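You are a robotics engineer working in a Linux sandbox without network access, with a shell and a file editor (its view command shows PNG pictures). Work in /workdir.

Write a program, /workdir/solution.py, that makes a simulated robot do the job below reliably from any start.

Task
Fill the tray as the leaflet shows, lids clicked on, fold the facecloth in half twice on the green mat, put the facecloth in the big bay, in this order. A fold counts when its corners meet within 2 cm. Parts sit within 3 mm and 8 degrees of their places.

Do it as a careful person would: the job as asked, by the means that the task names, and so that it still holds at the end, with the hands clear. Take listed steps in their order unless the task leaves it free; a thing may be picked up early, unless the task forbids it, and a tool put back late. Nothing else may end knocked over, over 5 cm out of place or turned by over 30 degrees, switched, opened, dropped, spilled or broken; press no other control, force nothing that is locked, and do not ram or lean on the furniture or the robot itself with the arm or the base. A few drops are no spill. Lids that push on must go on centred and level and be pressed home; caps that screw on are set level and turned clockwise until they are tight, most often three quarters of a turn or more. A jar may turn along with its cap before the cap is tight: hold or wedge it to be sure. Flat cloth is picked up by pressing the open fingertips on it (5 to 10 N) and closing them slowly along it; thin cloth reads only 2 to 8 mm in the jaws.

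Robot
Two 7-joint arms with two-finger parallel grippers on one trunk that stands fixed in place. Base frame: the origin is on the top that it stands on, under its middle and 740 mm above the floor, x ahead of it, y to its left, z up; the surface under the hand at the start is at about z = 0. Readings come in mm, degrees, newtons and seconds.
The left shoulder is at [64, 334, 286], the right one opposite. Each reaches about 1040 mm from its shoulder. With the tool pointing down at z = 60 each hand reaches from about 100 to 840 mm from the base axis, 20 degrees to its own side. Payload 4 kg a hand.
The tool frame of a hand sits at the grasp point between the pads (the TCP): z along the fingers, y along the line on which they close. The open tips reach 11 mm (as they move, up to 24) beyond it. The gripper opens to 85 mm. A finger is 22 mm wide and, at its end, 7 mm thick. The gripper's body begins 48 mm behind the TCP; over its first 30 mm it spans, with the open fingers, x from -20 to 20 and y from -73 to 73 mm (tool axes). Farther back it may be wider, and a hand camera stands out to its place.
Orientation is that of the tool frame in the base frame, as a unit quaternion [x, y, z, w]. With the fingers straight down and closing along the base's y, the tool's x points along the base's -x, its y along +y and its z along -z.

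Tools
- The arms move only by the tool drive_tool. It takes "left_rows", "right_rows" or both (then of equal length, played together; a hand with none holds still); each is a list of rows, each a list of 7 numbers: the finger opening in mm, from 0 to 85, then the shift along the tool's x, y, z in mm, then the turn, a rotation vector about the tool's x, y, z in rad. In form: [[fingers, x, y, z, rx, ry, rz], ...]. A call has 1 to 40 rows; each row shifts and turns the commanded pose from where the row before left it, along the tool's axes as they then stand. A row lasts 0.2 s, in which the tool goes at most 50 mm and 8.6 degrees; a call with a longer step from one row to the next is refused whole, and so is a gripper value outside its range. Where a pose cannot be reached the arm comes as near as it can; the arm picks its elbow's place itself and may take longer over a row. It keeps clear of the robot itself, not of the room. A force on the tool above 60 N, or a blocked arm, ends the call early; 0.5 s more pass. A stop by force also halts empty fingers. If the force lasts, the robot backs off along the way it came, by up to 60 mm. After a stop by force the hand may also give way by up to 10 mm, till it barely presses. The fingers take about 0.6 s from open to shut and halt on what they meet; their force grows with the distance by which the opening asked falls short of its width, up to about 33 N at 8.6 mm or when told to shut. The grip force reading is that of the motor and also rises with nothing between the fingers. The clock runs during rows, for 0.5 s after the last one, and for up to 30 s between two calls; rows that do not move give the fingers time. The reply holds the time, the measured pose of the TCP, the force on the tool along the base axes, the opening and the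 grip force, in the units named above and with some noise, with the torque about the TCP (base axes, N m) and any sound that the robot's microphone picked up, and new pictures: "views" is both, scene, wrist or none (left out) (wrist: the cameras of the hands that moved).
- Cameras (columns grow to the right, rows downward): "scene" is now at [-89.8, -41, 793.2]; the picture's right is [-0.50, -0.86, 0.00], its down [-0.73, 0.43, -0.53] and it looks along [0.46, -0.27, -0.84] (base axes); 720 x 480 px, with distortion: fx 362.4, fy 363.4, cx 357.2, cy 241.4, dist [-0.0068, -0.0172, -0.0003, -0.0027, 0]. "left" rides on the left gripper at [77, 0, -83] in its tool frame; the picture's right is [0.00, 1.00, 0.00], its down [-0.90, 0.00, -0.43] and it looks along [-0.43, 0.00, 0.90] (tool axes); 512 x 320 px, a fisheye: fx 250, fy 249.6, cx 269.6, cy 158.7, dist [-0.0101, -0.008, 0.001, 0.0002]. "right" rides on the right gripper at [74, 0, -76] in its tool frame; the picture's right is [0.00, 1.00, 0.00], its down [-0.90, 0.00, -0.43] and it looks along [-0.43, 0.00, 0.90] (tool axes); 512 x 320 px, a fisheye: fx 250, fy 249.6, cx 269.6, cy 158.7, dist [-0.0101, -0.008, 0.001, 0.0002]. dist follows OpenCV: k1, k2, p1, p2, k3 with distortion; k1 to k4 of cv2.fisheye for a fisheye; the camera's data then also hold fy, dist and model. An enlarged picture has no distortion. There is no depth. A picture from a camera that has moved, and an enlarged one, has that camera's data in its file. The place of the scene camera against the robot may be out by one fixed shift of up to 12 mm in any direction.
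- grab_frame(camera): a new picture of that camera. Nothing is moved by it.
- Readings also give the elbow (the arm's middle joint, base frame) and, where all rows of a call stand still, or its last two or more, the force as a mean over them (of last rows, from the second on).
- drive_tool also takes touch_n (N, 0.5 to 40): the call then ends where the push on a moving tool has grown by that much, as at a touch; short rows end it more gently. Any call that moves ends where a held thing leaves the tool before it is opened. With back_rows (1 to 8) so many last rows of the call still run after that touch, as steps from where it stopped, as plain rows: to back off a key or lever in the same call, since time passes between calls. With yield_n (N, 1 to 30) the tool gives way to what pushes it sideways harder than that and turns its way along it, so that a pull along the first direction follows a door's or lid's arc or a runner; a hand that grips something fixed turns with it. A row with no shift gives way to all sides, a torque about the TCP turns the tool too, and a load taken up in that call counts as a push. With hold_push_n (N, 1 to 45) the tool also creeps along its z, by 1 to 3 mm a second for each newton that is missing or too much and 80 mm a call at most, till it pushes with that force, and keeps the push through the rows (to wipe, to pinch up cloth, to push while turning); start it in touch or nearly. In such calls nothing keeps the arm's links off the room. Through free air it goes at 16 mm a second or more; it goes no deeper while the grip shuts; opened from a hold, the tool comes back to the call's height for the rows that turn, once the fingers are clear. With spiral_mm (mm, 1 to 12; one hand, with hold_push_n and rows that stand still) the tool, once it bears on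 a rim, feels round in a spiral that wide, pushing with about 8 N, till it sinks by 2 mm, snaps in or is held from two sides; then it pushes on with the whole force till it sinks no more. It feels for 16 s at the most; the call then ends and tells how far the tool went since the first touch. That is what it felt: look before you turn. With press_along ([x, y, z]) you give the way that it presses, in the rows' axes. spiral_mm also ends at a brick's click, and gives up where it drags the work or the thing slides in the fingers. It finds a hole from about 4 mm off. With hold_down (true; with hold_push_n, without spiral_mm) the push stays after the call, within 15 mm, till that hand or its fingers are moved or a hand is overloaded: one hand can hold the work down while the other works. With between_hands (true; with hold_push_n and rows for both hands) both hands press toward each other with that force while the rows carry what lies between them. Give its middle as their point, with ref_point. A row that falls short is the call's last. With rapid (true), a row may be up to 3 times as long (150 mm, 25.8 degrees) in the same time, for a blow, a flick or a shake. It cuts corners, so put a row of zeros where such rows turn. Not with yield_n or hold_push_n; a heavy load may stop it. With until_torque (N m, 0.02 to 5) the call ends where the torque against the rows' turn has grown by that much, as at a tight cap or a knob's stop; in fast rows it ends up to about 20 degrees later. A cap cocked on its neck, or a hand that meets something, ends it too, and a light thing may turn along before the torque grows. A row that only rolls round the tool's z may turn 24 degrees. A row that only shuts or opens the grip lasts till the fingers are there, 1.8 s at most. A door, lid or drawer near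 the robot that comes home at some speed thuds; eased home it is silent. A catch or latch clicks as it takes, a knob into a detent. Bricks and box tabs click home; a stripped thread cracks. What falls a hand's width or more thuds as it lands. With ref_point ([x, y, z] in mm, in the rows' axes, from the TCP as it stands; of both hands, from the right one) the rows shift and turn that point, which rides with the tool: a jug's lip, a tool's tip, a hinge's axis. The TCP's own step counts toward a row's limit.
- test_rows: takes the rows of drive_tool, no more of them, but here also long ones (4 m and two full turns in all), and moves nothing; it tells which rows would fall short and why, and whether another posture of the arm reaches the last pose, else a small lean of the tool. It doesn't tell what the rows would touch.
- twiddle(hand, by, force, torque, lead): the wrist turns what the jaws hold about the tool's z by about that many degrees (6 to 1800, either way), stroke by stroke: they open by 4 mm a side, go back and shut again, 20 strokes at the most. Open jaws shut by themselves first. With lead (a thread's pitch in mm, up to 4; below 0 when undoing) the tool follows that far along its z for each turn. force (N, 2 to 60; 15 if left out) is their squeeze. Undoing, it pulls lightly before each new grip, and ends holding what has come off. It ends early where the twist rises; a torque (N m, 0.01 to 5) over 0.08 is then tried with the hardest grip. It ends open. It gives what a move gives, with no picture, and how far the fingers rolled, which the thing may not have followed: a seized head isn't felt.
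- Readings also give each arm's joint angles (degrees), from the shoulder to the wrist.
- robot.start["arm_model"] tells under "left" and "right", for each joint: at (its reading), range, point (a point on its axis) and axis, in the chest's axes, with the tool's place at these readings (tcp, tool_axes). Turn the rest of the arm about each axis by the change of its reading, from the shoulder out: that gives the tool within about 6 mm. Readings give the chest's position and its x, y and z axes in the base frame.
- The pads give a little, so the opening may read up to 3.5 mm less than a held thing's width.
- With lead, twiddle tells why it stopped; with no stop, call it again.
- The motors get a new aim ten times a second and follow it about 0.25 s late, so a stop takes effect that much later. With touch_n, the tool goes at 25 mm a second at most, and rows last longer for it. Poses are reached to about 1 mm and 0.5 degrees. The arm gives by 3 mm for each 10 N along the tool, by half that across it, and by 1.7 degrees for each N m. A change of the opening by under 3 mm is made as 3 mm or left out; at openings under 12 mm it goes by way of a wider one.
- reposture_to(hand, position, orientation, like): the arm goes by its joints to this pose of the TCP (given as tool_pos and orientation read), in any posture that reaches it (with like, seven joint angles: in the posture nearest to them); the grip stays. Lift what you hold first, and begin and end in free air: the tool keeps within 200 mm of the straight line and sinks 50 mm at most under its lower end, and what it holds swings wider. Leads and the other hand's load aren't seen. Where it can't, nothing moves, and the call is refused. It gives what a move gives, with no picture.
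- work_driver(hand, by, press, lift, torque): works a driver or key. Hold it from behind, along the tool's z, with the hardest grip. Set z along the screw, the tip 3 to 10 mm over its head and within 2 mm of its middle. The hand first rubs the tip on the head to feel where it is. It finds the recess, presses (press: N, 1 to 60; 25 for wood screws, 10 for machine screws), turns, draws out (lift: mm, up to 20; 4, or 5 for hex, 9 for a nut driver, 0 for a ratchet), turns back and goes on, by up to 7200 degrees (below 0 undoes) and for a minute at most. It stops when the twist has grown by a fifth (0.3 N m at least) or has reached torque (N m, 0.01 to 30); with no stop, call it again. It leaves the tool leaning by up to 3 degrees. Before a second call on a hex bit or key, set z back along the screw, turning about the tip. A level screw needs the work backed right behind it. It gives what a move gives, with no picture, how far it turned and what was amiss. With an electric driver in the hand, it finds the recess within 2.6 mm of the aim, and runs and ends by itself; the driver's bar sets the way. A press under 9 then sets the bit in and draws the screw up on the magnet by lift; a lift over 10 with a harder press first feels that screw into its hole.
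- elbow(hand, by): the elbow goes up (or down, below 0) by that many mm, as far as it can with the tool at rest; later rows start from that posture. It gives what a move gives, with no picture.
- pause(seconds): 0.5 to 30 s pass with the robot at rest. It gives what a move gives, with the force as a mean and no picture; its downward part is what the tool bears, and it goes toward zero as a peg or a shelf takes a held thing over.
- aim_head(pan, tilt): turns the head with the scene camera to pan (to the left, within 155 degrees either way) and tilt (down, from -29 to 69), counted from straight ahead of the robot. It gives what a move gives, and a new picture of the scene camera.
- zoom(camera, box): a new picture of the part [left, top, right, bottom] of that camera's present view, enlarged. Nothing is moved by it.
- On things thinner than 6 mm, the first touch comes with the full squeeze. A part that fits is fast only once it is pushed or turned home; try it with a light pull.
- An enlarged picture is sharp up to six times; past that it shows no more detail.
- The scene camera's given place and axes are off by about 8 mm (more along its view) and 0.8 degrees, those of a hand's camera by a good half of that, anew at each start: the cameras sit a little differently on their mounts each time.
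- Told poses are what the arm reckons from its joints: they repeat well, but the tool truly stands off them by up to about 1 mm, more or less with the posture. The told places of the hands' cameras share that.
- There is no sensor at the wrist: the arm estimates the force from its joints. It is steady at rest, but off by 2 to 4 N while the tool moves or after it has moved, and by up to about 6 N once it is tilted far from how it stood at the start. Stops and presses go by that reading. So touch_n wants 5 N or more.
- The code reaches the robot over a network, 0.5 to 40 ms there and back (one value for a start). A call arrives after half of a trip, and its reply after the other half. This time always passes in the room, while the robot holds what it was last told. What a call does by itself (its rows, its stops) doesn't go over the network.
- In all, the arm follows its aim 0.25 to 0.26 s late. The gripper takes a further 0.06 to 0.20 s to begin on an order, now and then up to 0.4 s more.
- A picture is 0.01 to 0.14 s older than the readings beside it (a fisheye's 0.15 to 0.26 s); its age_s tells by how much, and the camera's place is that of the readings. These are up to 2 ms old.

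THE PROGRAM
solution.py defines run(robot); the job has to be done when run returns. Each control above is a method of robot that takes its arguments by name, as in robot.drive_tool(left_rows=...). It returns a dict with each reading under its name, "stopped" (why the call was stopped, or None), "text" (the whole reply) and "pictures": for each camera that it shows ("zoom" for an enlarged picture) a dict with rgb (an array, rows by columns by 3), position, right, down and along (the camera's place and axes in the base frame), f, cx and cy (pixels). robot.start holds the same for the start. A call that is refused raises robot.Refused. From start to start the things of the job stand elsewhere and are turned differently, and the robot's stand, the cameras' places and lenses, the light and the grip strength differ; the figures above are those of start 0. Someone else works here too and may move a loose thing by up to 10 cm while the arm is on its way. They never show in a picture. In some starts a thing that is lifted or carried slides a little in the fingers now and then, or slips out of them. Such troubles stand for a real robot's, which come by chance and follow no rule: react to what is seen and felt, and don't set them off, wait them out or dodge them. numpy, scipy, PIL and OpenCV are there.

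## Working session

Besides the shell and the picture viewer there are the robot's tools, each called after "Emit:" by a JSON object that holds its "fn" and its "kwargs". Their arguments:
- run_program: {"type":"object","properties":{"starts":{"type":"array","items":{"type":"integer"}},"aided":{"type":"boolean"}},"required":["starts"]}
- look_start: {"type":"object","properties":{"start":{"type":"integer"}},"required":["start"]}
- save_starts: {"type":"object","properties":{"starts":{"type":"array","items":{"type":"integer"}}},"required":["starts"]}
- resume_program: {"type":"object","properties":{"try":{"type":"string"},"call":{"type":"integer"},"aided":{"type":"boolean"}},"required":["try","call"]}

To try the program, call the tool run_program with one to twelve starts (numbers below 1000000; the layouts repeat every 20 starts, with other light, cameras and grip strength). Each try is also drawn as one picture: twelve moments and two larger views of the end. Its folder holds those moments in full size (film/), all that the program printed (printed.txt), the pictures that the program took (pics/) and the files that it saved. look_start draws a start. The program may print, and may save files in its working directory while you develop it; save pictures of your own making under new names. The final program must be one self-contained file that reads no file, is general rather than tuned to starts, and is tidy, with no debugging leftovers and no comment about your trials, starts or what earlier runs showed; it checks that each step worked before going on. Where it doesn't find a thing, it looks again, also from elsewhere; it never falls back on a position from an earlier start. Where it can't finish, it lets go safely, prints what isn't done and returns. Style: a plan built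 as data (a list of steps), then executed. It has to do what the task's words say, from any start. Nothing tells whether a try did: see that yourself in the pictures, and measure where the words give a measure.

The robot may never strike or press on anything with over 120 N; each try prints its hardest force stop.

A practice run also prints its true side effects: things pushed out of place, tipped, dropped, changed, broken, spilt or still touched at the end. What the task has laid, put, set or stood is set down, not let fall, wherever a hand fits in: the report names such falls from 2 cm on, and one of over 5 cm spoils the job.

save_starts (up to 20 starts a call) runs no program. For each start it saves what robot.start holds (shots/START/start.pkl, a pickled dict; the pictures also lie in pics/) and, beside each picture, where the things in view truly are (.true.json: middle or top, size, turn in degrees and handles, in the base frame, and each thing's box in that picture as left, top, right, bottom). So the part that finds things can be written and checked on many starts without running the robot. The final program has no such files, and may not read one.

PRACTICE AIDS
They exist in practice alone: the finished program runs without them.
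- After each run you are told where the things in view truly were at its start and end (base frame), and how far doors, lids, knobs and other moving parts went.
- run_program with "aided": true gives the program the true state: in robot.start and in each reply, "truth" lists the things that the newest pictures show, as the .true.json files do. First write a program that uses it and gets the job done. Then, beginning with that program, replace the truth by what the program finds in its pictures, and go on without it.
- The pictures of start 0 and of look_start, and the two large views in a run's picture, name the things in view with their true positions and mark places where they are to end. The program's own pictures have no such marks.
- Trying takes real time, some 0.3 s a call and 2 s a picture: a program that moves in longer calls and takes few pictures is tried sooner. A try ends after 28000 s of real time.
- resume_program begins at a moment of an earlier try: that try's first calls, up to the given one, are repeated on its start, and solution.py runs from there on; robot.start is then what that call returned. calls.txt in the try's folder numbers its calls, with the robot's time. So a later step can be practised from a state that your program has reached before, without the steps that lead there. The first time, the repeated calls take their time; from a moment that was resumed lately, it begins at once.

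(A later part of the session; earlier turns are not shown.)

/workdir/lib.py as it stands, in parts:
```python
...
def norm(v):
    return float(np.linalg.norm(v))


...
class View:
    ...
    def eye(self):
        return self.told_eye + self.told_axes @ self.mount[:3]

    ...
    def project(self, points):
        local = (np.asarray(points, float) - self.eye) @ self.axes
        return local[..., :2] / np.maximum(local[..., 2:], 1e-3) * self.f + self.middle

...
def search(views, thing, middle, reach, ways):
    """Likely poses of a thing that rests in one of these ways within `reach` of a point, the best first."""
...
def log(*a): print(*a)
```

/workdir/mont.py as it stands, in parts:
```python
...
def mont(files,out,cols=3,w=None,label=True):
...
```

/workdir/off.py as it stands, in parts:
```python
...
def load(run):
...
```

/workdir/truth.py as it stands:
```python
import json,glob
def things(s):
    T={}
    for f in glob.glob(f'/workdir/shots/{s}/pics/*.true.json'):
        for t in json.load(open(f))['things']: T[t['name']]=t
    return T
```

```bash
cd /workdir && cat > fc.py <<'EOF'
"""fold-2 analysis: corners relative to the lowest one; x toward the spine, y beyond the hem"""
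import sys,re,glob,numpy as np,itertools
def T(l):
    m=re.search(r'T(\[\[.*?\]\])',l); return np.array(eval(m[1]),float) if m else None
mp=lambda c:max(np.linalg.norm((a-b)[:2]) for a,b in itertools.combinations(c,2))
for f in sorted(sum((glob.glob(f'runs/{r}*/log.txt') for r in sys.argv[1:]),[])):
    L=open(f).read().split('\n')
    for i,l in enumerate(L):
        if not l.startswith('GAP 12'): continue
        j=max(k for k in range(i) if L[k].startswith('  led') and len(re.findall(r'\b[lr](\d):(\d+)',L[k]))==2 and int(re.findall(r'\b[lr](\d):(\d+)',L[k])[0][1])<50); g=re.findall(r'\b[lr](\d):(\d+)',L[j])
        tl,tr=int(g[0][0]),int(g[1][0]); bl=(2*tl-tr)%4; br=(2*tr-tl)%4
        p=max(k for k in range(i) if L[k].startswith('  pinch'))
        c0=next(T(L[k]) for k in range(p-1,0,-1) if T(L[k]) is not None); c1=next(T(L[k]) for k in range(i,0,-1) if T(L[k]) is not None)
        h=T(L[max(k for k in range(i) if L[k].startswith('  led'))])
        x=(c0[br]-c0[bl])[:2]; x/=np.linalg.norm(x); R=np.array([x,[-x[1],x[0]]])
        r=lambda c,a,b,R=R:'%3.0f %3.0f'%tuple(R@(c[a]-c[b])[:2])
        out=f"{f[5:8]} {f.split('start')[1].split('/')[0]} f1 L {r(c0,tl,bl)} R {r(c0,tr,br)} | w {re.search(r' w (\S+)',L[p])[1]} held TR {r(h,tr,bl)} BR {r(h,br,bl)} | TL {r(c1,tl,bl)} TR {r(c1,tr,bl)} BR {r(c1,br,bl)} z {c1[tr,2]:.0f} {c1[br,2]:.0f} max {mp(c1):2.0f} meas {float(l.split()[2]):2.0f}"
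        for k in range(i+1,len(L)):
            if L[k].startswith(('GAP','stage')): break
            if L[k].startswith('STOWED'):
                c2=next(T(L[q]) for q in range(k,0,-1) if T(L[q]) is not None); E=np.eye(2)
                out+=f" | TL {r(c2,tl,bl,E)} TR {r(c2,tr,bl,E)} BR {r(c2,br,bl,E)} max {mp(c2):2.0f} meas {float(L[k].split()[1]):2.0f}"; break
        print(out)
EOF
python3 fc.py 029 032
```

```text
029 101 f1 L  -8   2 R -12   4 | w 8.4 held TR  39  -1 BR  80 -19 | TL  -7   2 TR -18  -1 BR  -9  -6 z 12 26 max 18 meas 12 | TL  -2   4 TR -14   1 BR  -2   0 max 14 meas 12
029 102 f1 L  -4 -13 R -15   3 | w 8.4 held TR  66   8 BR  87 -30 | TL  -5 -12 TR   2   5 BR   5  -1 z 10 20 max 18 meas 13 | TL  -4 -10 TR   5   5 BR  13   1 max 20 meas 19
029 104 f1 L  -6  -2 R -13  11 | w 7.6 held TR  58  -0 BR  71 -18 | TL  -7  -3 TR  -6  -1 BR   1  -8 z 17 23 max 10 meas 10 | TL   0  -2 TR  -3  -2 BR   8  -6 max 12 meas 12
029 105 f1 L   0  -2 R  -5   4 | w 8.9 held TR  67  -3 BR  78 -22 | TL   0  -1 TR  -8   3 BR  -5  -2 z 14 20 max  9 meas  7 | TL   0  -2 TR  -3   3 BR   0  -5 max  9 meas  7
029 107 f1 L  -8  -3 R -12   4 | w 8.5 held TR  39   1 BR  77 -34 | TL  -7  -2 TR -22  -3 BR  -8  -3 z 11 20 max 22 meas 14 | TL  -4  -4 TR -19  -6 BR  -6  -2 max 20 meas 13
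029 110 f1 L  -9   8 R  -3   3 | w 8.1 held TR  45   6 BR  78 -13 | TL  -7   9 TR -19  13 BR -10   7 z 9 21 max 23 meas 12 | TL  -2   8 TR -13  12 BR   6  13 max 19 meas 16
029 112 f1 L  -5   2 R -14  -3 | w 8.1 held TR  27  -0 BR  70  -8 | TL  -6   3 TR  -5  -1 BR  10   4 z 15 25 max 16 meas 14 | TL   0   2 TR   2  -3 BR  18   2 max 18 meas 20
029 115 f1 L   1 -11 R  -1  -6 | w 8.3 held TR  69 -16 BR  75 -17 | TL   2 -11 TR  -1 -11 BR  16  -6 z 21 30 max 18 meas 20 | TL   5  -7 TR   4  -6 BR  20  -1 max 20 meas 25
029 117 f1 L  -5   2 R -11   7 | w 7.6 held TR  66   6 BR  77 -14 | TL  -5   2 TR  -1   7 BR   8   0 z 14 20 max 13 meas 12 | TL  -1   1 TR  -1   4 BR  10   0 max 12 meas 12
032 132 f1 L   0  -2 R -12   4 | w 7.9 held TR  63  -8 BR  69 -12 | TL  -0   1 TR -20 -11 BR  -6  -7 z 11 22 max 23 meas 18 | TL   4   3 TR  -4  -9 BR  14   3 max 22 meas 19
032 135 f1 L -10 -14 R -15  -0 | w 8.1 held TR  27 -18 BR  64 -24 | TL  -9 -12 TR -10 -26 BR  -4 -22 z 17 28 max 28 meas 20
032 136 f1 L  -1   5 R  -7   5 | w 7.6 held TR  77   0 BR  85 -16 | TL  -0   5 TR -11   6 BR  -2   1 z 14 21 max 13 meas 12 | TL  -1   5 TR  -7   4 BR   7   0 max 15 meas 14
032 138 f1 L  -8  -9 R -15  -5 | w 6.3 held TR  32 -23 BR  67 -22 | TL  -7  -9 TR -15 -24 BR  -3 -15 z 14 21 max 28 meas 17
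032 140 f1 L   2   4 R   2 -14 | w 8.1 held TR  68  -9 BR  69   1 | TL   2   3 TR -12  -2 BR  15   9 z 19 26 max 29 meas 21
032 140 f1 L   1  -7 R  -6  10 | w 8.4 held TR  63  -7 BR  69 -18 | TL   1  -5 TR -13  -9 BR   2 -15 z 16 24 max 16 meas 20
032 142 f1 L  -4  -5 R  -8   7 | w 9.2 held TR  65   2 BR  75 -15 | TL  -3  -5 TR  -7   5 BR   6   1 z 12 19 max 14 meas 13 | TL  -2  -2 TR  -2   4 BR  12   3 max 15 meas 17
032 143 f1 L  -3  -7 R -13   0 | w 7.0 held TR  27 -14 BR  79 -23 | TL  -4  -6 TR  -7 -18 BR   4 -13 z 14 20 max 19 meas 10 | TL   1  -5 TR  -1 -21 BR  12 -15 max 21 meas 19
```

```bash
cd /workdir && awk '/n302 T/,/n346 T/' runs/032_start133/log.txt | sed 's/T\[\[.*//' | cut -c1-260 | head -30; echo; awk '/n321 T/,/n334 T/' runs/032_start138/log.txt | cut -c1-330; echo;  awk '/n466 T/,/n487 T/' runs/032_start138/log.txt | cut -c1-330; echo; awk '/n601 T/,/n618 T/' runs/032_start143/log.txt | cut -c1-330
```

```text
  see area 0.36 (-142,-98|0.9) (-158,116|0.1) (157,10|0.0) n302 
stage 1 0 None [92. 34. 43. 49. -23. 103. -105.] [-18. 15. 10. 98. -3. 68. 13.]
  touch 5.35 3.0
  pinch right [-130.6 -85.2] way 91 face -179 lean 28 z 7.1 w 7.0 n306 
  # 310 right hand out of reach, approached as far as the arm can : row 10 (row 10: joint 6 at its end (1 is at the shoulder); short by 41.0 mm and 0.0 degrees)
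  tuck right [-7. -32. -68. 84. -1. 117. 68.] [-10. -37. -64. 84. -3. 118. 75.]
  see area 0.36 (-147,-82|0.9) (-150,125|0.0) (155,7|0.0) (67,-79|0.0) n314 
  touch 1.4 2.4
  pinch left [-139.7 111.4] way -11 face 79 lean 0 z 3.5 w 8.9 n317 
  led (6.3, 3) n318 
  led (6.3, 1) n319 
  # 320 right hand out of reach, approached as far as the arm can : row 1 (row 1: joint 6 at its end (1 is at the shoulder); short by 12.0 mm and 1.0 degrees)
  see area 0.21 (-132,96|0.5) (-113,211|0.4) (99,135|0.1) n321 
  # 322 right hand out of reach, approached as far as the arm can : row 1 (row 1: joint 6 at its end (1 is at the shoulder); short by 14.0 mm and 1.0 degrees)
  # 323 right hand out of reach, approached as far as the arm can : row 2 (row 2: joint 6 at its end (1 is at the shoulder); short by 17.0 mm and 1.0 degrees)
  # 324 right hand out of reach, approached as far as the arm can : row 1 (row 1: joint 6 at its end (1 is at the shoulder); short by 16.0 mm and 1.0 degrees)
  see area 0.21 (-125,96|0.4) (-114,206|0.6) (104,139|0.1) (-47,74|0.0) n325 
  # 326 right hand out of reach, approached as far as the arm can : row 1 (row 1: joint 6 at its end (1 is at the shoulder); short by 15.0 mm and 1.0 degrees)
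  # 327 right hand out of reach, approached as far as the arm can : row 2 (row 2: joint 6 at its end (1 is at the shoulder); short by 17.0 mm and 1.0 degrees)
  # 332 right hand out of reach, approached as far as the arm can : row 1 (row 1: joint 6 at its end (1 is at the shoulder); short by 16.0 mm and 1.0 degrees)
  tuck right [-0. -33. -61. 82. 2. 117. 72.] [-6. -40. -55. 82. -1. 118. 83.]
  see area 0.41 (-238,115|0.4) (-301,271|0.0) (86,131|0.0) (-50,72|0.0) n335 
  touch 1.1 2.6
  pinch left [69.5 135.] way 124 face 34 lean 0 z 3.0 w 5.9 n338 
  led (4.4, 5) n339 
  led (4.4, 0) n340 
  # 341 right hand out of reach, approached as far as the arm can : row 1 (row 1: joint 6 at its end (1 is at the shoulder); short by 15.0 mm and 0.0 degrees)
  see area 0.21 (-89,254|0.5) (40,291|0.5) (51,232|0.2) (-115,46|0.0) n342 
  # 343 right hand out of reach, approached as far as the arm can : row 1 (row 1: joint 6 at its end (1 is at the shoulder); short by 15.0 mm and 0.0 degrees)
  # 344 right hand out of reach, approached as far as the arm can : row 1 (row 1: joint 6 at its end (1 is at the shoulder); short by 4.0 mm and 0.0 degrees)

  see area 0.48 (-191,-18|0.7) (-48,93|0.0) (124,50|0.0) (220,-20|0.0) (-119,-94|0.3) n321 T[[190,-19,70],[-51,94,12],[-188,-16,6],[12,9,3]] D[273 176 202 192] open 0.45 top 98.0 r0:19
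  touch 9.45 3.2
  pinch left [113.8 36.4] way -169 face 101 lean 20 z 13.4 w 6.6 n324 T[[180,-17,69],[-35,96,14],[-183,-17,6],[19,9,3]] D[249 186 203 176] open 0.42 top 96.0 l3:61 r0:15
  led (6.6, 22) (4.5, 11) n325 T[[82,172,286],[-47,255,178],[-78,62,3],[106,137,39]] D[188 263 202 251] open 0.14 top 303.0 l0:126 r0:14
  STOP 326 stopped in row 3 (left hand): the arm was blocked; the commanded pose is now the measured one
  led (5.6, 119) (3.5, 79) n326 T[[96,172,282],[-45,246,179],[-97,79,3],[137,169,40]] D[190 247 253 245] open 0.15 top 308.0 l0:121 r0:15
  lay 90 130.99 (90, 60) [4.7 -5.2 0.9] [-5.7 5.1 0.2]
  STOP 327 stopped in row 13 (left hand): the arm was blocked; the commanded pose is now the measured one
  led (3.8, 32) (3.5, 13) n327 T[[84,-19,75],[48,20,9],[-100,81,3],[111,128,3]] D[85 159 216 165] open 0.4 top 104.0 l0:120 r0:14
  tuck right [1. 17. 36. 97. -11. 70. 22.] [-25. 16. 1. 96. -0. 68. 11.]
  see area 0.48 (-64,-87|0.5) (-122,67|0.3) (-110,119|0.7) (-35,143|0.0) (115,129|0.9) (98,-90|0.9) n334 T[[79,-5,12],[47,15,8],[-100,81,3],[111,128,3]] D[38 161 216 137] open 0.48 top 57.0 

  see area 0.20 (216,-71|0.1) (117,-25|0.0) (100,40|0.0) (104,69|0.0) (148,107|0.5) (277,-4|0.1) n466 T[[212,-28,78],[137,-40,3],[174,-39,3],[183,-27,85]] D[106 37 83 29] open 0.18 top 108.0 r3:17
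  touch 12.88 2.1
  pinch left [150.9 84.8] way -149 face 121 lean 20 z 13.9 w 15.0 n469 T[[212,-28,77],[131,-44,3],[174,-41,5],[183,-27,86]] D[111 43 83 30] open 0.15 top 108.0 l1:108 r3:16
  led (11.9, 3) (4.9, 3) n470 T[[106,144,223],[-74,133,133],[-39,180,115],[88,162,240]] D[202 61 179 31] open 0.16 top 273.0 l1:112 r3:17
  led (11.9, 79) (4.9, 79) n471 T[[107,140,227],[-81,132,134],[-45,176,113],[91,163,240]] D[210 61 187 30] open 0.16 top 264.0 l1:112 r3:17
  lay 90 175.52 (90, -60) [5.2 -2.7 0.3] [-6.1 2.5 2.2]
  led (11.9, 4) (4.9, 2) n472 T[[103,-46,77],[-84,-39,4],[-52,19,5],[92,-19,86]] D[201 67 170 31] open 0.18 top 112.0 l1:87 r3:17
  see area 0.24 (-81,-98|0.3) (-101,-31|0.2) (-39,17|0.1) (83,59|0.6) (143,-18|0.1) n477 T[[107,-42,73],[-69,-51,7],[-42,20,5],[96,-10,76]] D[188 77 158 34] open 0.24 top 102.0 r3:19
  # 478 right hand out of reach, approached as far as the arm can : row 12 (row 12: the arm would meet the other arm; short by 35.0 mm and 0.0 degrees)
  led (4.5, 233) n478 T[[81,24,279],[140,8,45],[163,15,80],[52,46,286]] D[242 42 236 37] open 0.1 top 317.0 r3:19
  tuck left [68. -4. 10. 115. 2. 72. -42.] [90. -6. 30. 115. 4. 72. -45.]
  led (4.5, 0) n481 T[[37,35,64],[118,-16,3],[166,40,3],[8,57,56]] D[113 74 168 37] open 0.21 top 88.0 r3:19
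  see area 0.25 (-13,0|0.3) (-41,53|0.0) (-47,123|0.9) (27,123|0.0) (132,127|0.6) (171,39|0.9) (122,-18|0.1) n487 T[[38,28,74],[118,-16,3],[166,40,3],[-46,123,9]] D[115 74 228 143] open 0.25 top 87.0 

  see area 0.41 (-83,-74|0.6) (-118,53|0.9) (-20,83|0.9) (133,69|0.3) (184,25|0.4) (150,-88|0.7) (63,-91|0.0) n601 T[[-18,81,3],[42,-68,23],[131,33,3],[-116,50,3]] D[162 137 248 103] open 0.4 top 42.0 
stage 0 1 None [88. 34. 33. 48. -18. 103. -108.] [-26. 16. -1. 97. 0. 68. 10.]
  touch 1.37 4.7
  pinch left [-102.5 38.4] way -93 face 178 lean 4 z 3.3 w 5.1 n605 T[[-18,81,3],[42,-69,23],[131,34,3],[-120,8,2]] D[163 138 252 125] open 0.37 top 41.0 l3:20
  touch 5.6 3.6
  pinch right [127.9 48.1] way -55 face 35 lean 12 z 7.6 w 6.7 n608 T[[-16,81,3],[42,-63,24],[143,11,2],[-121,8,2]] D[157 127 264 128] open 0.35 top 36.0 l3:21 r2:11
  led (4.8, 17) (6.1, 13) n610 T[[-72,7,46],[18,-10,202],[105,11,210],[-72,-10,251]] D[181 90 183 206] open 0.13 top 280.0 l3:25 r2:61
  STOP 611 stopped in row 10 (left hand): the arm was blocked; the commanded pose is now the measured one
  led (4.8, 77) (6.1, 59) n611 T[[-70,64,9],[53,139,59],[126,187,85],[-54,160,126]] D[152 92 187 152] open 0.28 top 160.0 l3:25 r2:61
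  led (4.8, 1) (6.1, 1) n612 T[[-71,63,9],[47,106,8],[110,104,34],[-71,56,55]] D[125 68 189 47] open 0.24 top 86.0 l3:25 r2:56
  see area 0.42 (-120,-11|0.4) (-135,31|0.2) (-89,154|0.7) (133,126|0.6) (168,-9|0.2) n618 T[[-70,63,5],[49,104,8],[130,88,27],[-132,31,3]] D[126 85 269 70] open 0.42 top 35.0 
```

```bash
cd /workdir && for s in 133 138 143; do tail -5 runs/032_start$s/printed.txt; done; ls runs/032_start138; grep -n "^32[5-7] " runs/032_start138/calls.txt | cut -c1-300; grep -c "blocked" runs/029*/log.txt runs/032*/log.txt
```

```text
Could not fold it in half again: the corners of the second fold do not meet.
Could not put the soap bar in its place: the soap bar does not sit in its place.
Could not put the facecloth in the big bay: the facecloth's corners do not meet in the big bay.
calls.txt
film
film.png
first.pkl
log.txt
pics
printed.txt
solution.py
state.pkl
views.pkl
325:325 595.5 s drive_tool
326:326 597.0 s drive_tool
327:327 600.8 s drive_tool
runs/029_start100/log.txt:0
runs/029_start101/log.txt:0
runs/029_start102/log.txt:0
runs/029_start104/log.txt:0
runs/029_start105/log.txt:0
runs/029_start106/log.txt:0
runs/029_start107/log.txt:0
runs/029_start110/log.txt:0
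runs/029_start112/log.txt:0
runs/029_start115/log.txt:0
runs/029_start117/log.txt:0
runs/029_start119/log.txt:0
runs/032_start132/log.txt:0
runs/032_start133/log.txt:0
runs/032_start134/log.txt:0
runs/032_start135/log.txt:1
runs/032_start136/log.txt:0
runs/032_start137/log.txt:0
runs/032_start138/log.txt:2
runs/032_start139/log.txt:0
runs/032_start140/log.txt:0
runs/032_start141/log.txt:1
runs/032_start142/log.txt:0
runs/032_start143/log.txt:1
```

```bash
cd /workdir && for s in 135 141; do grep -B8 -A3 "blocked" runs/032_start$s/log.txt | cut -c1-250; echo; done; cat src/e_bench.py | sed -n 1,140p
```

```text
   lines [(10, 0.35)]
  gap right hem -1 side -2 length 152 width 220 depth 151 over 1 [5. 12.] n591 T[[-138,148,23],[-128,168,3],[167,154,6],[151,149,18]] D[30 295 20 289] open 0.53 top 23.0 
GAP 6 18.0 true [16 22 280 289 295 305] n591
  touch 2.35 1.6
  pinch left [-108. 6.1] way 87 face 177 lean 8 z 6.6 w 5.9 n595 T[[-140,142,23],[-131,162,3],[167,154,6],[151,149,18]] D[30 298 20 291] open 0.5 top 23.0 l0:108
  touch 5.49 1.6
  pinch right [127.8 -4.5] way 87 face -1 lean 21 z 7.7 w 4.5 n598 T[[-138,142,22],[-128,164,3],[170,149,6],[154,144,18]] D[30 298 20 292] open 0.48 top 25.0 l0:108 r3:114
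  led (5.3, 28) (4.5, 32) n601 T[[-78,70,123],[-99,57,105],[110,154,4],[103,146,11]] D[31 252 12 226] open 0.15 top 142.0 l0:40 r3:115
  STOP 602 stopped in row 4 (right hand): the arm was blocked; the commanded pose is now the measured one
  led (5.6, 111) (3.9, 105) n602 T[[-85,57,107],[-102,31,91],[98,149,7],[93,139,15]] D[35 246 13 217] open 0.17 top 125.0 l0:42 r3:111
  led (5.6, 2) (3.9, 1) n603 T[[-51,22,81],[-64,-10,65],[95,151,6],[90,138,16]] D[38 234 17 194] open 0.22 top 92.0 l0:55 r3:106
  tuck right [1. 17. 36. 98. -10. 69. 22.] [-23. 15. 4. 97. -1. 68. 11.]

   lines [(8, 0.36)]
  gap right hem -8 side 2 length 155 width 211 depth 147 over 8 [-2. 11.] n528 T[[164,164,8],[-124,153,16],[-118,161,5],[179,154,3]] D[288 15 297 19] open 0.52 top 18.0 
GAP 6 13.7 true [10 18 282 288 297 303] n528
  touch 2.8 3.8
  pinch left [-93.5 5.8] way 89 face 179 lean 9 z 5.1 w 7.6 n532 T[[163,164,8],[-126,148,16],[-121,156,6],[178,153,3]] D[290 14 299 19] open 0.49 top 25.0 l1:113
  touch 5.15 3.2
  pinch right [142.4 0.3] way 89 face -0 lean 18 z 7.7 w 7.2 n535 T[[165,162,8],[-126,148,16],[-121,156,6],[178,152,3]] D[292 14 298 17] open 0.47 top 28.0 l1:113 r3:119
  led (4.0, 25) (4.8, 27) n538 T[[114,152,9],[-81,86,119],[-87,78,108],[125,154,3]] D[233 14 248 13] open 0.14 top 142.0 l1:32 r0:116
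  STOP 539 stopped in row 4 (right hand): the arm was blocked; the commanded pose is now the measured one
  led (4.4, 108) (0.0, 98) n539 T[[-206,205,3],[-12,87,80],[-2,87,59],[-183,246,3]] D[240 23 247 47] open 0.29 top 118.0 l1:78 r2:108
  tuck right [-1. 18. 32. 96. -10. 70. 21.] [-25. 17. -0. 95. 1. 69. 10.]
  led (4.4, 0) n542 T[[-181,145,3],[71,53,17],[57,54,3],[-181,191,3]] D[269 20 274 46] open 0.34 top 80.0 l1:74



# ---------------------------------------------------------------- what stands where

LOOKOUT_HEIGHT = 300.0
SEEN, GLIMPSED = 0.45, 0.32
LOOSE_THINGS = (HOLDER, CASE, LID, BRUSH_CAP, TUBE, BALM, BALM_CAP, SOAP)


class Relief:
    """The height of what stands on the table, each thing widened by a margin."""
    CELL, ORIGIN, CELLS = 3.0, np.array([-400.0, -1200.0]), 600

    def __init__(self, bodies, margin):
        heights = np.zeros((self.CELLS, self.CELLS), np.float32)
        for shape, pose in bodies:
            for solid in shape.solids:
                cells = self.cells(pose @ solid.corners)
                window = tuple(slice(max(low - 1, 0), high + 1) for low, high in zip(cells.min(0), cells.max(0)))
                ground = np.insert(np.stack(np.mgrid[window], -1) * self.CELL + self.ORIGIN, 2, 0, -1)
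                entry = solid.entry(pose.inverse @ ground, pose.inverse @ at_height(pose.at, 1e5), -self.CELL / 2)
                heights[window] = np.maximum(heights[window], 1e5 * (1 - entry))
        self.heights = cv2.dilate(heights, disc(round(margin / self.CELL)))

    def cells(self, points):
        return np.clip(np.rint((points[..., :2] - self.ORIGIN) / self.CELL), 0, self.CELLS - 1).astype(int)

    def lift(self, points):
        """For each row of points, how far it must rise to be above everything."""
        cells = self.cells(points)
        return (self.heights[cells[..., 0], cells[..., 1]] - points[..., 2]).max(-1)


def plan_route(bench, hand, goal, load):
    """Poses that lead to the goal. A load goes round things rather than high over them, and keeps to the tray."""
    start, margin = hand.pose, 9 if load else 18
    relief = Relief(bench.others(MAT), margin)
    cloud = [gripper_shape(round(opening)).crust for opening in {hand.width, max(hand.fingers, hand.width)}]
    cloud = np.vstack([*cloud, hand.wrist.crust[::2], *([load[1] @ load[0].shape.crust] if load else [])])
    shares = np.linspace(0, 1, 49)
    turns = [hand.between(start, goal)[0](share).axes for share in shares]
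    vias = (start.at + goal.at) / 2 + grid(160, 80)
    if load:
        vias = np.vstack([vias[len(vias) // 2], bench.poses[TRAY] @ (grid(160, 40) * [1, 0.85, 0] + [100, -25, 0])])
    vias[:, 2] = (start.at[2] + goal.at[2]) / 2
    tracks = []
    for via in vias:
        bend = np.clip(round(48 * norm(via - start.at) / (norm(via - start.at) + norm(goal.at - via) + 1e-6)), 1, 47)
        tracks.append(np.vstack([np.linspace(start.at, via, bend, endpoint=False), np.linspace(via, goal.at, 49 - bend)]))
    tracks = np.array(tracks)
    lifts = np.transpose([relief.lift(tracks[:, k, None] + cloud @ axes.T) for k, axes in enumerate(turns)]) + margin + 2
    routes = []
    for track, lift in zip(tracks, lifts if load else np.maximum(lifts, 0)):
        steps = np.r_[0, np.linalg.norm(np.diff(track[:, :2], axis=0), axis=1) + start.angle_to(goal) / 48]
        ramps = 1.5 * np.abs(steps.cumsum() - steps.cumsum()[:, None])
        track[:, 2] = (ndimage.maximum_filter1d(track[:, 2] + lift, 3) - ramps).max(1)
        climb = np.abs(np.diff(np.r_[start.at[2], track[:, 2], goal.at[2]])).sum()
        cost = steps.sum() + climb + 20 * max(track[:, 2].max() - max(420, start.at[2], goal.at[2]), 0)
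        if load:
            beside_tray = np.any(np.abs(bench.poses[TRAY].inverse @ track)[:, :2] > [90, 150], 1)
            cost += steps @ ((track[:, 2] + (goal @ load[1]).at[2] - goal.at[2]).clip(0) * (1 + 2 * beside_tray)) / 15
        routes.append((cost, track))
    routes = [[Pose(*entry) for entry in zip(track, turns)] for _, track in sorted(routes, key=lambda r: r[0])[:25]]
    apart = min(hand.gap_to_other(start), hand.gap_to_other(goal)) - 8
    route = next((r for r in routes if all(hand.slack(hand.drawn_in(pose)) > -4 for pose in r[::4])
                  and all(hand.gap_to_other(pose) > apart for pose in r[::-4])), routes[0])
    return [hand.drawn_in(pose) for pose in thinned([start, *route, goal])[1:-1]] + [goal]


def thinned(poses, tolerance=2.0):
    """Leaves out the poses that lie on the straight way between their neighbours."""
    points = np.array([[*pose.at, 0] for pose in poses])
    points[1:, 3] = np.cumsum([a.angle_to(b) for a, b in itertools.pairwise(poses)])
    offsets, span = points - points[0], points[-1] - points[0]
    misses = np.linalg.norm(offsets - np.clip(offsets @ unit(span), 0, norm(span))[:, None] * unit(span), axis=1)
    if misses.max() < tolerance:
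        return [poses[0], poses[-1]]
    return thinned(poses[:misses.argmax() + 1]) + thinned(poses[misses.argmax():])[1:]


class Bench:
    """The robot's knowledge of the table: the pose at which each thing was last seen."""

    def __init__(self, rig):
        self.rig = rig
        self.poses = {MAST: Pose(), ARM_FOOT: Pose(at_height(rig.right.shoulder, 0))}
        self.carriers = {}
        self.open_corners = None

    def note(self, thing, pose):
        """Notes a new pose; what stands in the thing has gone along with it."""
        for rider, carrier in self.carriers.items():
            if carrier is thing:
                self.poses[rider] = pose @ self.poses[thing].inverse @ self.poses[rider]
        self.poses[thing] = pose

    def is_over_tray(self, point):
        return bool(np.all(np.abs(self.poses[TRAY].inverse @ point)[:2] < TRAY.shape.size[:2] / 2))

    def others(self, *without):
        return [(thing.shape, pose) for thing, pose in self.poses.items() if thing not in without]

    def gap(self, shape, pose, without=(), limit=25.0):
        for other in self.others(*without):
            limit = gap_between(shape, pose, *other, limit)
        return limit

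    def hand_gap(self, hand, pose, opening, without=(), limit=25.0):
        gripper = gripper_shape(round(opening))
        for shape, spare in ((gripper, 0), (hand.wrist, 2)):
            limit = min(limit + spare, (pose @ shape.corners)[:, 2].min())
            limit = self.gap(shape, pose, without, limit) - spare
        return limit

    def travel(self, hand, goal, load=None, speed=FAST, rest=2):
        """Takes the hand to a pose past whatever stands between; `load` is a held thing with its pose in the hand."""
        return hand.move(*plan_route(self, hand, goal, load), speed=speed, rest=rest)

    def look_from(self, hand, point, facing=None):
        self.travel(hand, hand.leaned(point, hand.outward(point) if facing is None else facing))
        return hand.look()

    def spot(self, views, thing, middle, reach, ways=None, needed=SEEN):
        """Searches the views for a thing and notes its pose; tells whether it was there."""
        tolerance = max(1.0, thing.shape.radius / 60)
        ways = ways or turned_ways(thing, Pose(), 0, thing.period)
        own = [thing, *(rider for rider, carrier in self.carriers.items() if carrier is thing)]
        likely = (pose for pose in search(views, thing, at_height(middle, 0), reach, ways)
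                  if thing is MAT or self.gap(thing.shape, pose.raised(2), own, 0) > -3)
        poses = [refine(views, thing.shape, pose, 4 * tolerance) for pose in itertools.islice(likely, 5)]
        scores = [match(views, thing, pose, tolerance=tolerance, screens=self.others(*own))[0] for pose in poses]
        log('spot', thing.name, *['%.2f' % s for s in scores], poses and terr(self.rig, thing, poses[np.argmax(scores)]))
        if max(scores, default=0) < needed:
            return False
        self.note(thing, poses[np.argmax(scores)])
        return True


def balance_colours(view, points):
    """Sets the camera's table tint from points of which most lie on the bare table."""
```

```bash
cd /workdir && for s in 143:525 140:554 138:406; do awk "/gap left.*n$(( ${s#*:} - 2 )) /,/GAP 12/" runs/032_start${s%:*}/log.txt | grep -v "lines\|tuck\|STEP" | sed 's/ D\[.*//' | cut -c1-200; echo; done
```

```text
  gap left hem 1 side -2 length 149 width 216 depth 150 over -1 [5.5 0.] n523 T[[-139,176,7],[-142,169,12],[145,177,18],[158,177,8]]
  gap right hem 2 side -1 length 150 width 215 depth 152 over -2 [0. 8.5] n525 T[[-139,176,7],[-142,169,12],[145,177,18],[158,177,8]]
GAP 6 8.7 true [8 13 284 287 297 300] n525
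  touch 0.45 4.3
  pinch right [161.2 119.] way 180 face 91 lean 6 z 8.5 w 7.0 n529 T[[-135,177,7],[-138,170,12],[131,175,34],[150,158,7]]
  led (6.7, 2) n530 T[[-135,177,7],[-138,170,12],[-63,172,105],[-14,156,82]]
  corner right [-144. 169.] n531 T[[-135,177,7],[-138,170,12],[-63,172,105],[-14,156,82]]
  led (6.7, 0) n532 T[[-135,177,7],[-139,171,12],[-108,163,61],[-56,154,38]]
  corner right [-143. 168.] n533 T[[-135,177,7],[-139,171,12],[-108,163,61],[-56,154,38]]
  gap left hem 1 side -10 length 153 width 170 depth 154 over -1 [9.5 4.] n540 T[[-135,177,5],[-139,171,9],[-142,159,14],[-131,164,20]]
GAP 12 10.31 true [7 10 12 13 14 20] n540

  gap left hem 2 side -1 length 152 width 209 depth 154 over -2 [3.5 0.] n552 T[[176,179,18],[182,169,9],[-115,181,3],[-114,174,18]]
  gap right hem -7 side 1 length 153 width 216 depth 147 over 7 [-3. 0.] n554 T[[176,179,18],[182,169,9],[-115,181,3],[-114,174,18]]
GAP 6 6.81 true [7 11 290 291 296 297] n554
  touch 0.36 5.2
  pinch right [182.3 111.] way 177 face 88 lean 6 z 7.6 w 8.4 n558 T[[160,168,36],[163,152,20],[-112,180,3],[-111,174,18]]
  led (8.4, 2) n559 T[[-8,178,102],[-2,166,90],[-112,180,3],[-111,174,18]]
  corner right [-119. 172.] n560 T[[-8,178,102],[-2,166,90],[-112,180,3],[-111,174,18]]
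  led (8.4, 0) n561 T[[-50,171,56],[-45,160,46],[-113,181,3],[-111,174,18]]
  corner right [-118.1 179.9] n562 T[[-50,171,56],[-45,160,46],[-113,181,3],[-111,174,18]]
  gap left hem -8 side -4 length 162 width 163 depth 154 over 8 [13.5 15.] n569 T[[-126,173,16],[-112,166,24],[-113,181,3],[-112,176,10]]
GAP 12 20.18 true [5 10 14 15 16 16] n569

  gap left hem -2 side -2 length 153 width 222 depth 151 over 2 [9. 0.] n404 T[[166,174,3],[-131,175,4],[-139,166,15],[151,169,13]]
  gap right hem 1 side 1 length 150 width 212 depth 151 over -1 [3.5 11.5] n406 T[[166,174,3],[-131,175,4],[-139,166,15],[151,169,13]]
GAP 6 12.02 true [13 17 282 290 297 306] n406
  touch 0.56 5.1
  pinch right [167.2 115.4] way 180 face 90 lean 6 z 9.7 w 6.3 n410 T[[153,150,25],[-128,175,4],[-136,166,15],[134,160,42]]
  led (6.3, 3) n411 T[[-13,158,91],[-129,176,4],[-136,166,15],[-47,159,113]]
  corner right [-144.2 166.] n412 T[[-13,158,91],[-129,176,4],[-136,166,15],[-47,159,113]]
  led (6.3, 0) n413 T[[-62,154,48],[-129,176,4],[-137,166,16],[-97,153,71]]
  corner right [-142. 169.] n414 T[[-62,154,48],[-129,176,4],[-137,166,16],[-97,153,71]]
  gap left hem 3 side -8 length 161 width 177 depth 164 over -3 [10. 14.] n421 T[[-132,161,21],[-129,176,4],[-136,167,10],[-144,152,14]]
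GAP 12 17.2 true [8 12 15 16 17 29] n421
```

```bash
cd /workdir && cat off.py | head -50; cat t19.py; cat mont.py; cat t9.py; cat lib.py | head
```

```text
import pickle,glob,json,sys,types,time
from lib import *
import lib
from mont import mont
np.set_printoptions(precision=2,suppress=True,linewidth=200)
def load(run):
    run=run if run.startswith('/') or run.startswith('runs') else 'runs/'+run
    files=sorted(glob.glob(run+'/pics/*_zoom.png'),key=lambda f:int(f.split('/')[-1].split('_')[0])); recs=[]
    with open(run+'/views.pkl','rb') as f:
        while True:
            try: recs.append(pickle.load(f))
            except EOFError: break
    files=files[-len(recs):] if len(files)>len(recs) else files
    TT={}; out=[]; mounts={'left':np.zeros(6),'right':np.zeros(6)}
    for r,fn in zip(recs,files):
        if r['side']=='scene': continue
        v=View.__new__(View); v.__dict__.update(r); v.file=fn
        v.rgb=cv2.imread(fn)[:,:,::-1].copy(); v.tool=Pose(*r['tool']); mounts[r['side']][:]=r['mount']; v.mount=mounts[r['side']]
        v.memo={}; o=r.get('other'); v.other_hand=[(gripper_shape(round(o[2])),Pose(*o[:2])),(wrist_shape(o[3]),Pose(*o[:2]))] if o else []
        if 'table_tint' not in r: v.table_tint=TT.setdefault(r['side'],usual_tint(cv2.imread(run+f'/pics/000_{r["side"]}.png')[:,:,::-1]))
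        out.append(v)
    return out
def tpose(v,name,z=None):
    for t in v.truth:
        if t['name']==name:
            c=t.get('centre',t.get('top')); return standing(c[0],c[1],t.get('foot_top_z',[0])[0],t['yaw'])
def draw(v,items,scale=1,sp=0.7):
    im=cv2.resize(v.rgb[:,:,::-1],None,fx=scale,fy=scale,interpolation=cv2.INTER_CUBIC).copy()
    for shape,pose in items:
        p,_=shape.outline(pose.inverse@v.eye,sp)
        for x,y in (v.project(pose@p)+.5)*scale-.5:
            if 0<=x<im.shape[1]-1 and 0<=y<im.shape[0]-1: im[int(round(y)),int(round(x))]=(255,0,255)
    return im
def uv(u,v,z=0): return np.array([(u+v)*.70711,(v-u)*.70711,z])
def touv(p): p=np.asarray(p,float); return np.stack([(p[...,0]-p[...,1])*.70711,(p[...,0]+p[...,1])*.70711,p[...,2]],-1)
import os
try: os.remove('/workdir/v/m.png')
except OSError: pass
from t15 import *
ims=[]
for arg in sys.argv[4:]:
    run,ns=arg.split(':'); b=cbench(run)
    for v in load(run):
        if str(v.n) in ns.split(','):
            lv=float(sys.argv[2]); s=Spread(b,[v],lv); c=b.poses[MAT].inverse@(v.args[0] if v.args else v.on_level(v.middle,0)); R=int(sys.argv[3])
            x,y=int(c[0]),int(c[1]); ims.append(ortho(b,v,s,lv,(x-R,x+R,y-R,y+R)))
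            t=[t for t in v.truth if t['name']=='facecloth'][0]
            print(run,v.n,' '.join('(%.0f,%.0f)'%tuple(t.at[:2]) for t in s.tips),(b.poses[MAT].inverse@np.array(t['own_corners'])).round().astype(int).tolist())
mont(ims,'v/m.png',int(sys.argv[1]),min(520,1560//int(sys.argv[1])))
import sys,cv2,numpy as np
def mont(files,out,cols=3,w=None,label=True):
    ims=[cv2.imread(f) if isinstance(f,str) else f for f in files]
    if w: ims=[cv2.resize(i,(w,int(i.shape[0]*w/i.shape[1])),interpolation=cv2.INTER_AREA) for i in ims]
    H=max(i.shape[0] for i in ims);W=max(i.shape[1] for i in ims)
    cols=min(cols,len(ims))
    rows=(len(ims)+cols-1)//cols
    M=np.zeros((rows*H,cols*W,3),np.uint8)
    for k,i in enumerate(ims):
        i=i.copy()
        if label and isinstance(files[k],str): cv2.putText(i,files[k].split('/')[-1][:-4],(3,14),0,0.5,(0,255,255),1)
        M[k//cols*H:k//cols*H+i.shape[0],k%cols*W:k%cols*W+i.shape[1]]=i
    cv2.imwrite(out,M)
if __name__=='__main__':
    import os
    if os.path.exists('/workdir/v/m.png'): os.remove('/workdir/v/m.png')
    mont(sys.argv[3:],'/workdir/v/m.png',int(sys.argv[1]),int(sys.argv[2]))
from off import *
from truth import things
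import pickle
def states(run):
    out=[]
    with open(f'runs/{run}/state.pkl','rb') as f:
        while True:
            try: out.append(pickle.load(f))
            except EOFError: return out
ALL={t.name:t for t in vars(lib).values() if isinstance(t,Thing)}
def bench_at(run,tag):
    s=int(run.split('start')[1].split('_')[0])%20
    robot=types.SimpleNamespace(start=pickle.load(open(f'shots/{s}/start.pkl','rb')))
    b=Bench(Rig(robot))
    st=[x for x in states(run) if x['tag']==tag][0]
    b.poses={ALL[k]:Pose(*v) for k,v in st['poses'].items()}
    return b
if __name__=='__main__':
    b=bench_at('012_start6','soap bar'); h=b.rig.right
    for k,p in b.poses.items(): print(k.name,p.at,p.yaw,p.tilt)
    seat=SEATS[2]; g=LID.grips[0]
    for pitch in (0,-8,8,-16,16):
        for fl in (0,1):
            gr=g.pose(pitch,fl)
            print(pitch,fl,plan_putting(b,h,seat,g,gr.inverse)[0],plan_putting(b,h,Stopover(LID),g,gr.inverse)[0],plan_taking(b,h,LID,g,gr)[0], [(k.name,round(gap_between(gripper_shape(69),b.poses[LID]@gr,k.shape,p),1)) for k,p in b.poses.items() if gap_between(gripper_shape(69),b.poses[LID]@gr,k.shape,p)<10])
"""Packs a wash set: fills the tray, folds the facecloth twice and lays it in the big bay."""
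import contextlib
import functools
import itertools
from dataclasses import dataclass

import cv2
import numpy as np
from scipy import ndimage, optimize
from scipy.spatial.transform import Rotation
```

```bash
cd /workdir && cat > sv.py <<'EOF'
"""sv.py COLS run:n,n ... raw views with true corners"""
from t9 import *
ims=[]
for arg in sys.argv[2:]:
    run,ns=arg.split(':'); run=run.replace('/','_start')
    for v in load(run):
        if str(v.n) in ns.split(','):
            im=v.rgb[:,:,::-1].copy()
            t=[t for t in v.truth or [] if t['name']=='facecloth']
            if t:
                for k,p in enumerate(v.project(np.array(t[0]['own_corners']))): cv2.circle(im,tuple(int(round(x)) for x in p),2,[(255,0,0),(0,255,255),(0,0,0),(255,255,0)][k],-1)
            cv2.putText(im,f'{run[9:]}:{v.n}',(3,14),0,0.5,(0,255,255),1); ims.append(im)
mont(ims,'v/m.png',int(sys.argv[1]),min(512,1560//int(sys.argv[1])))
EOF
python3 sv.py 3 032/143:523,525,540 032/140:569 032/138:421 032/136:374
```

```text
(no output)
```

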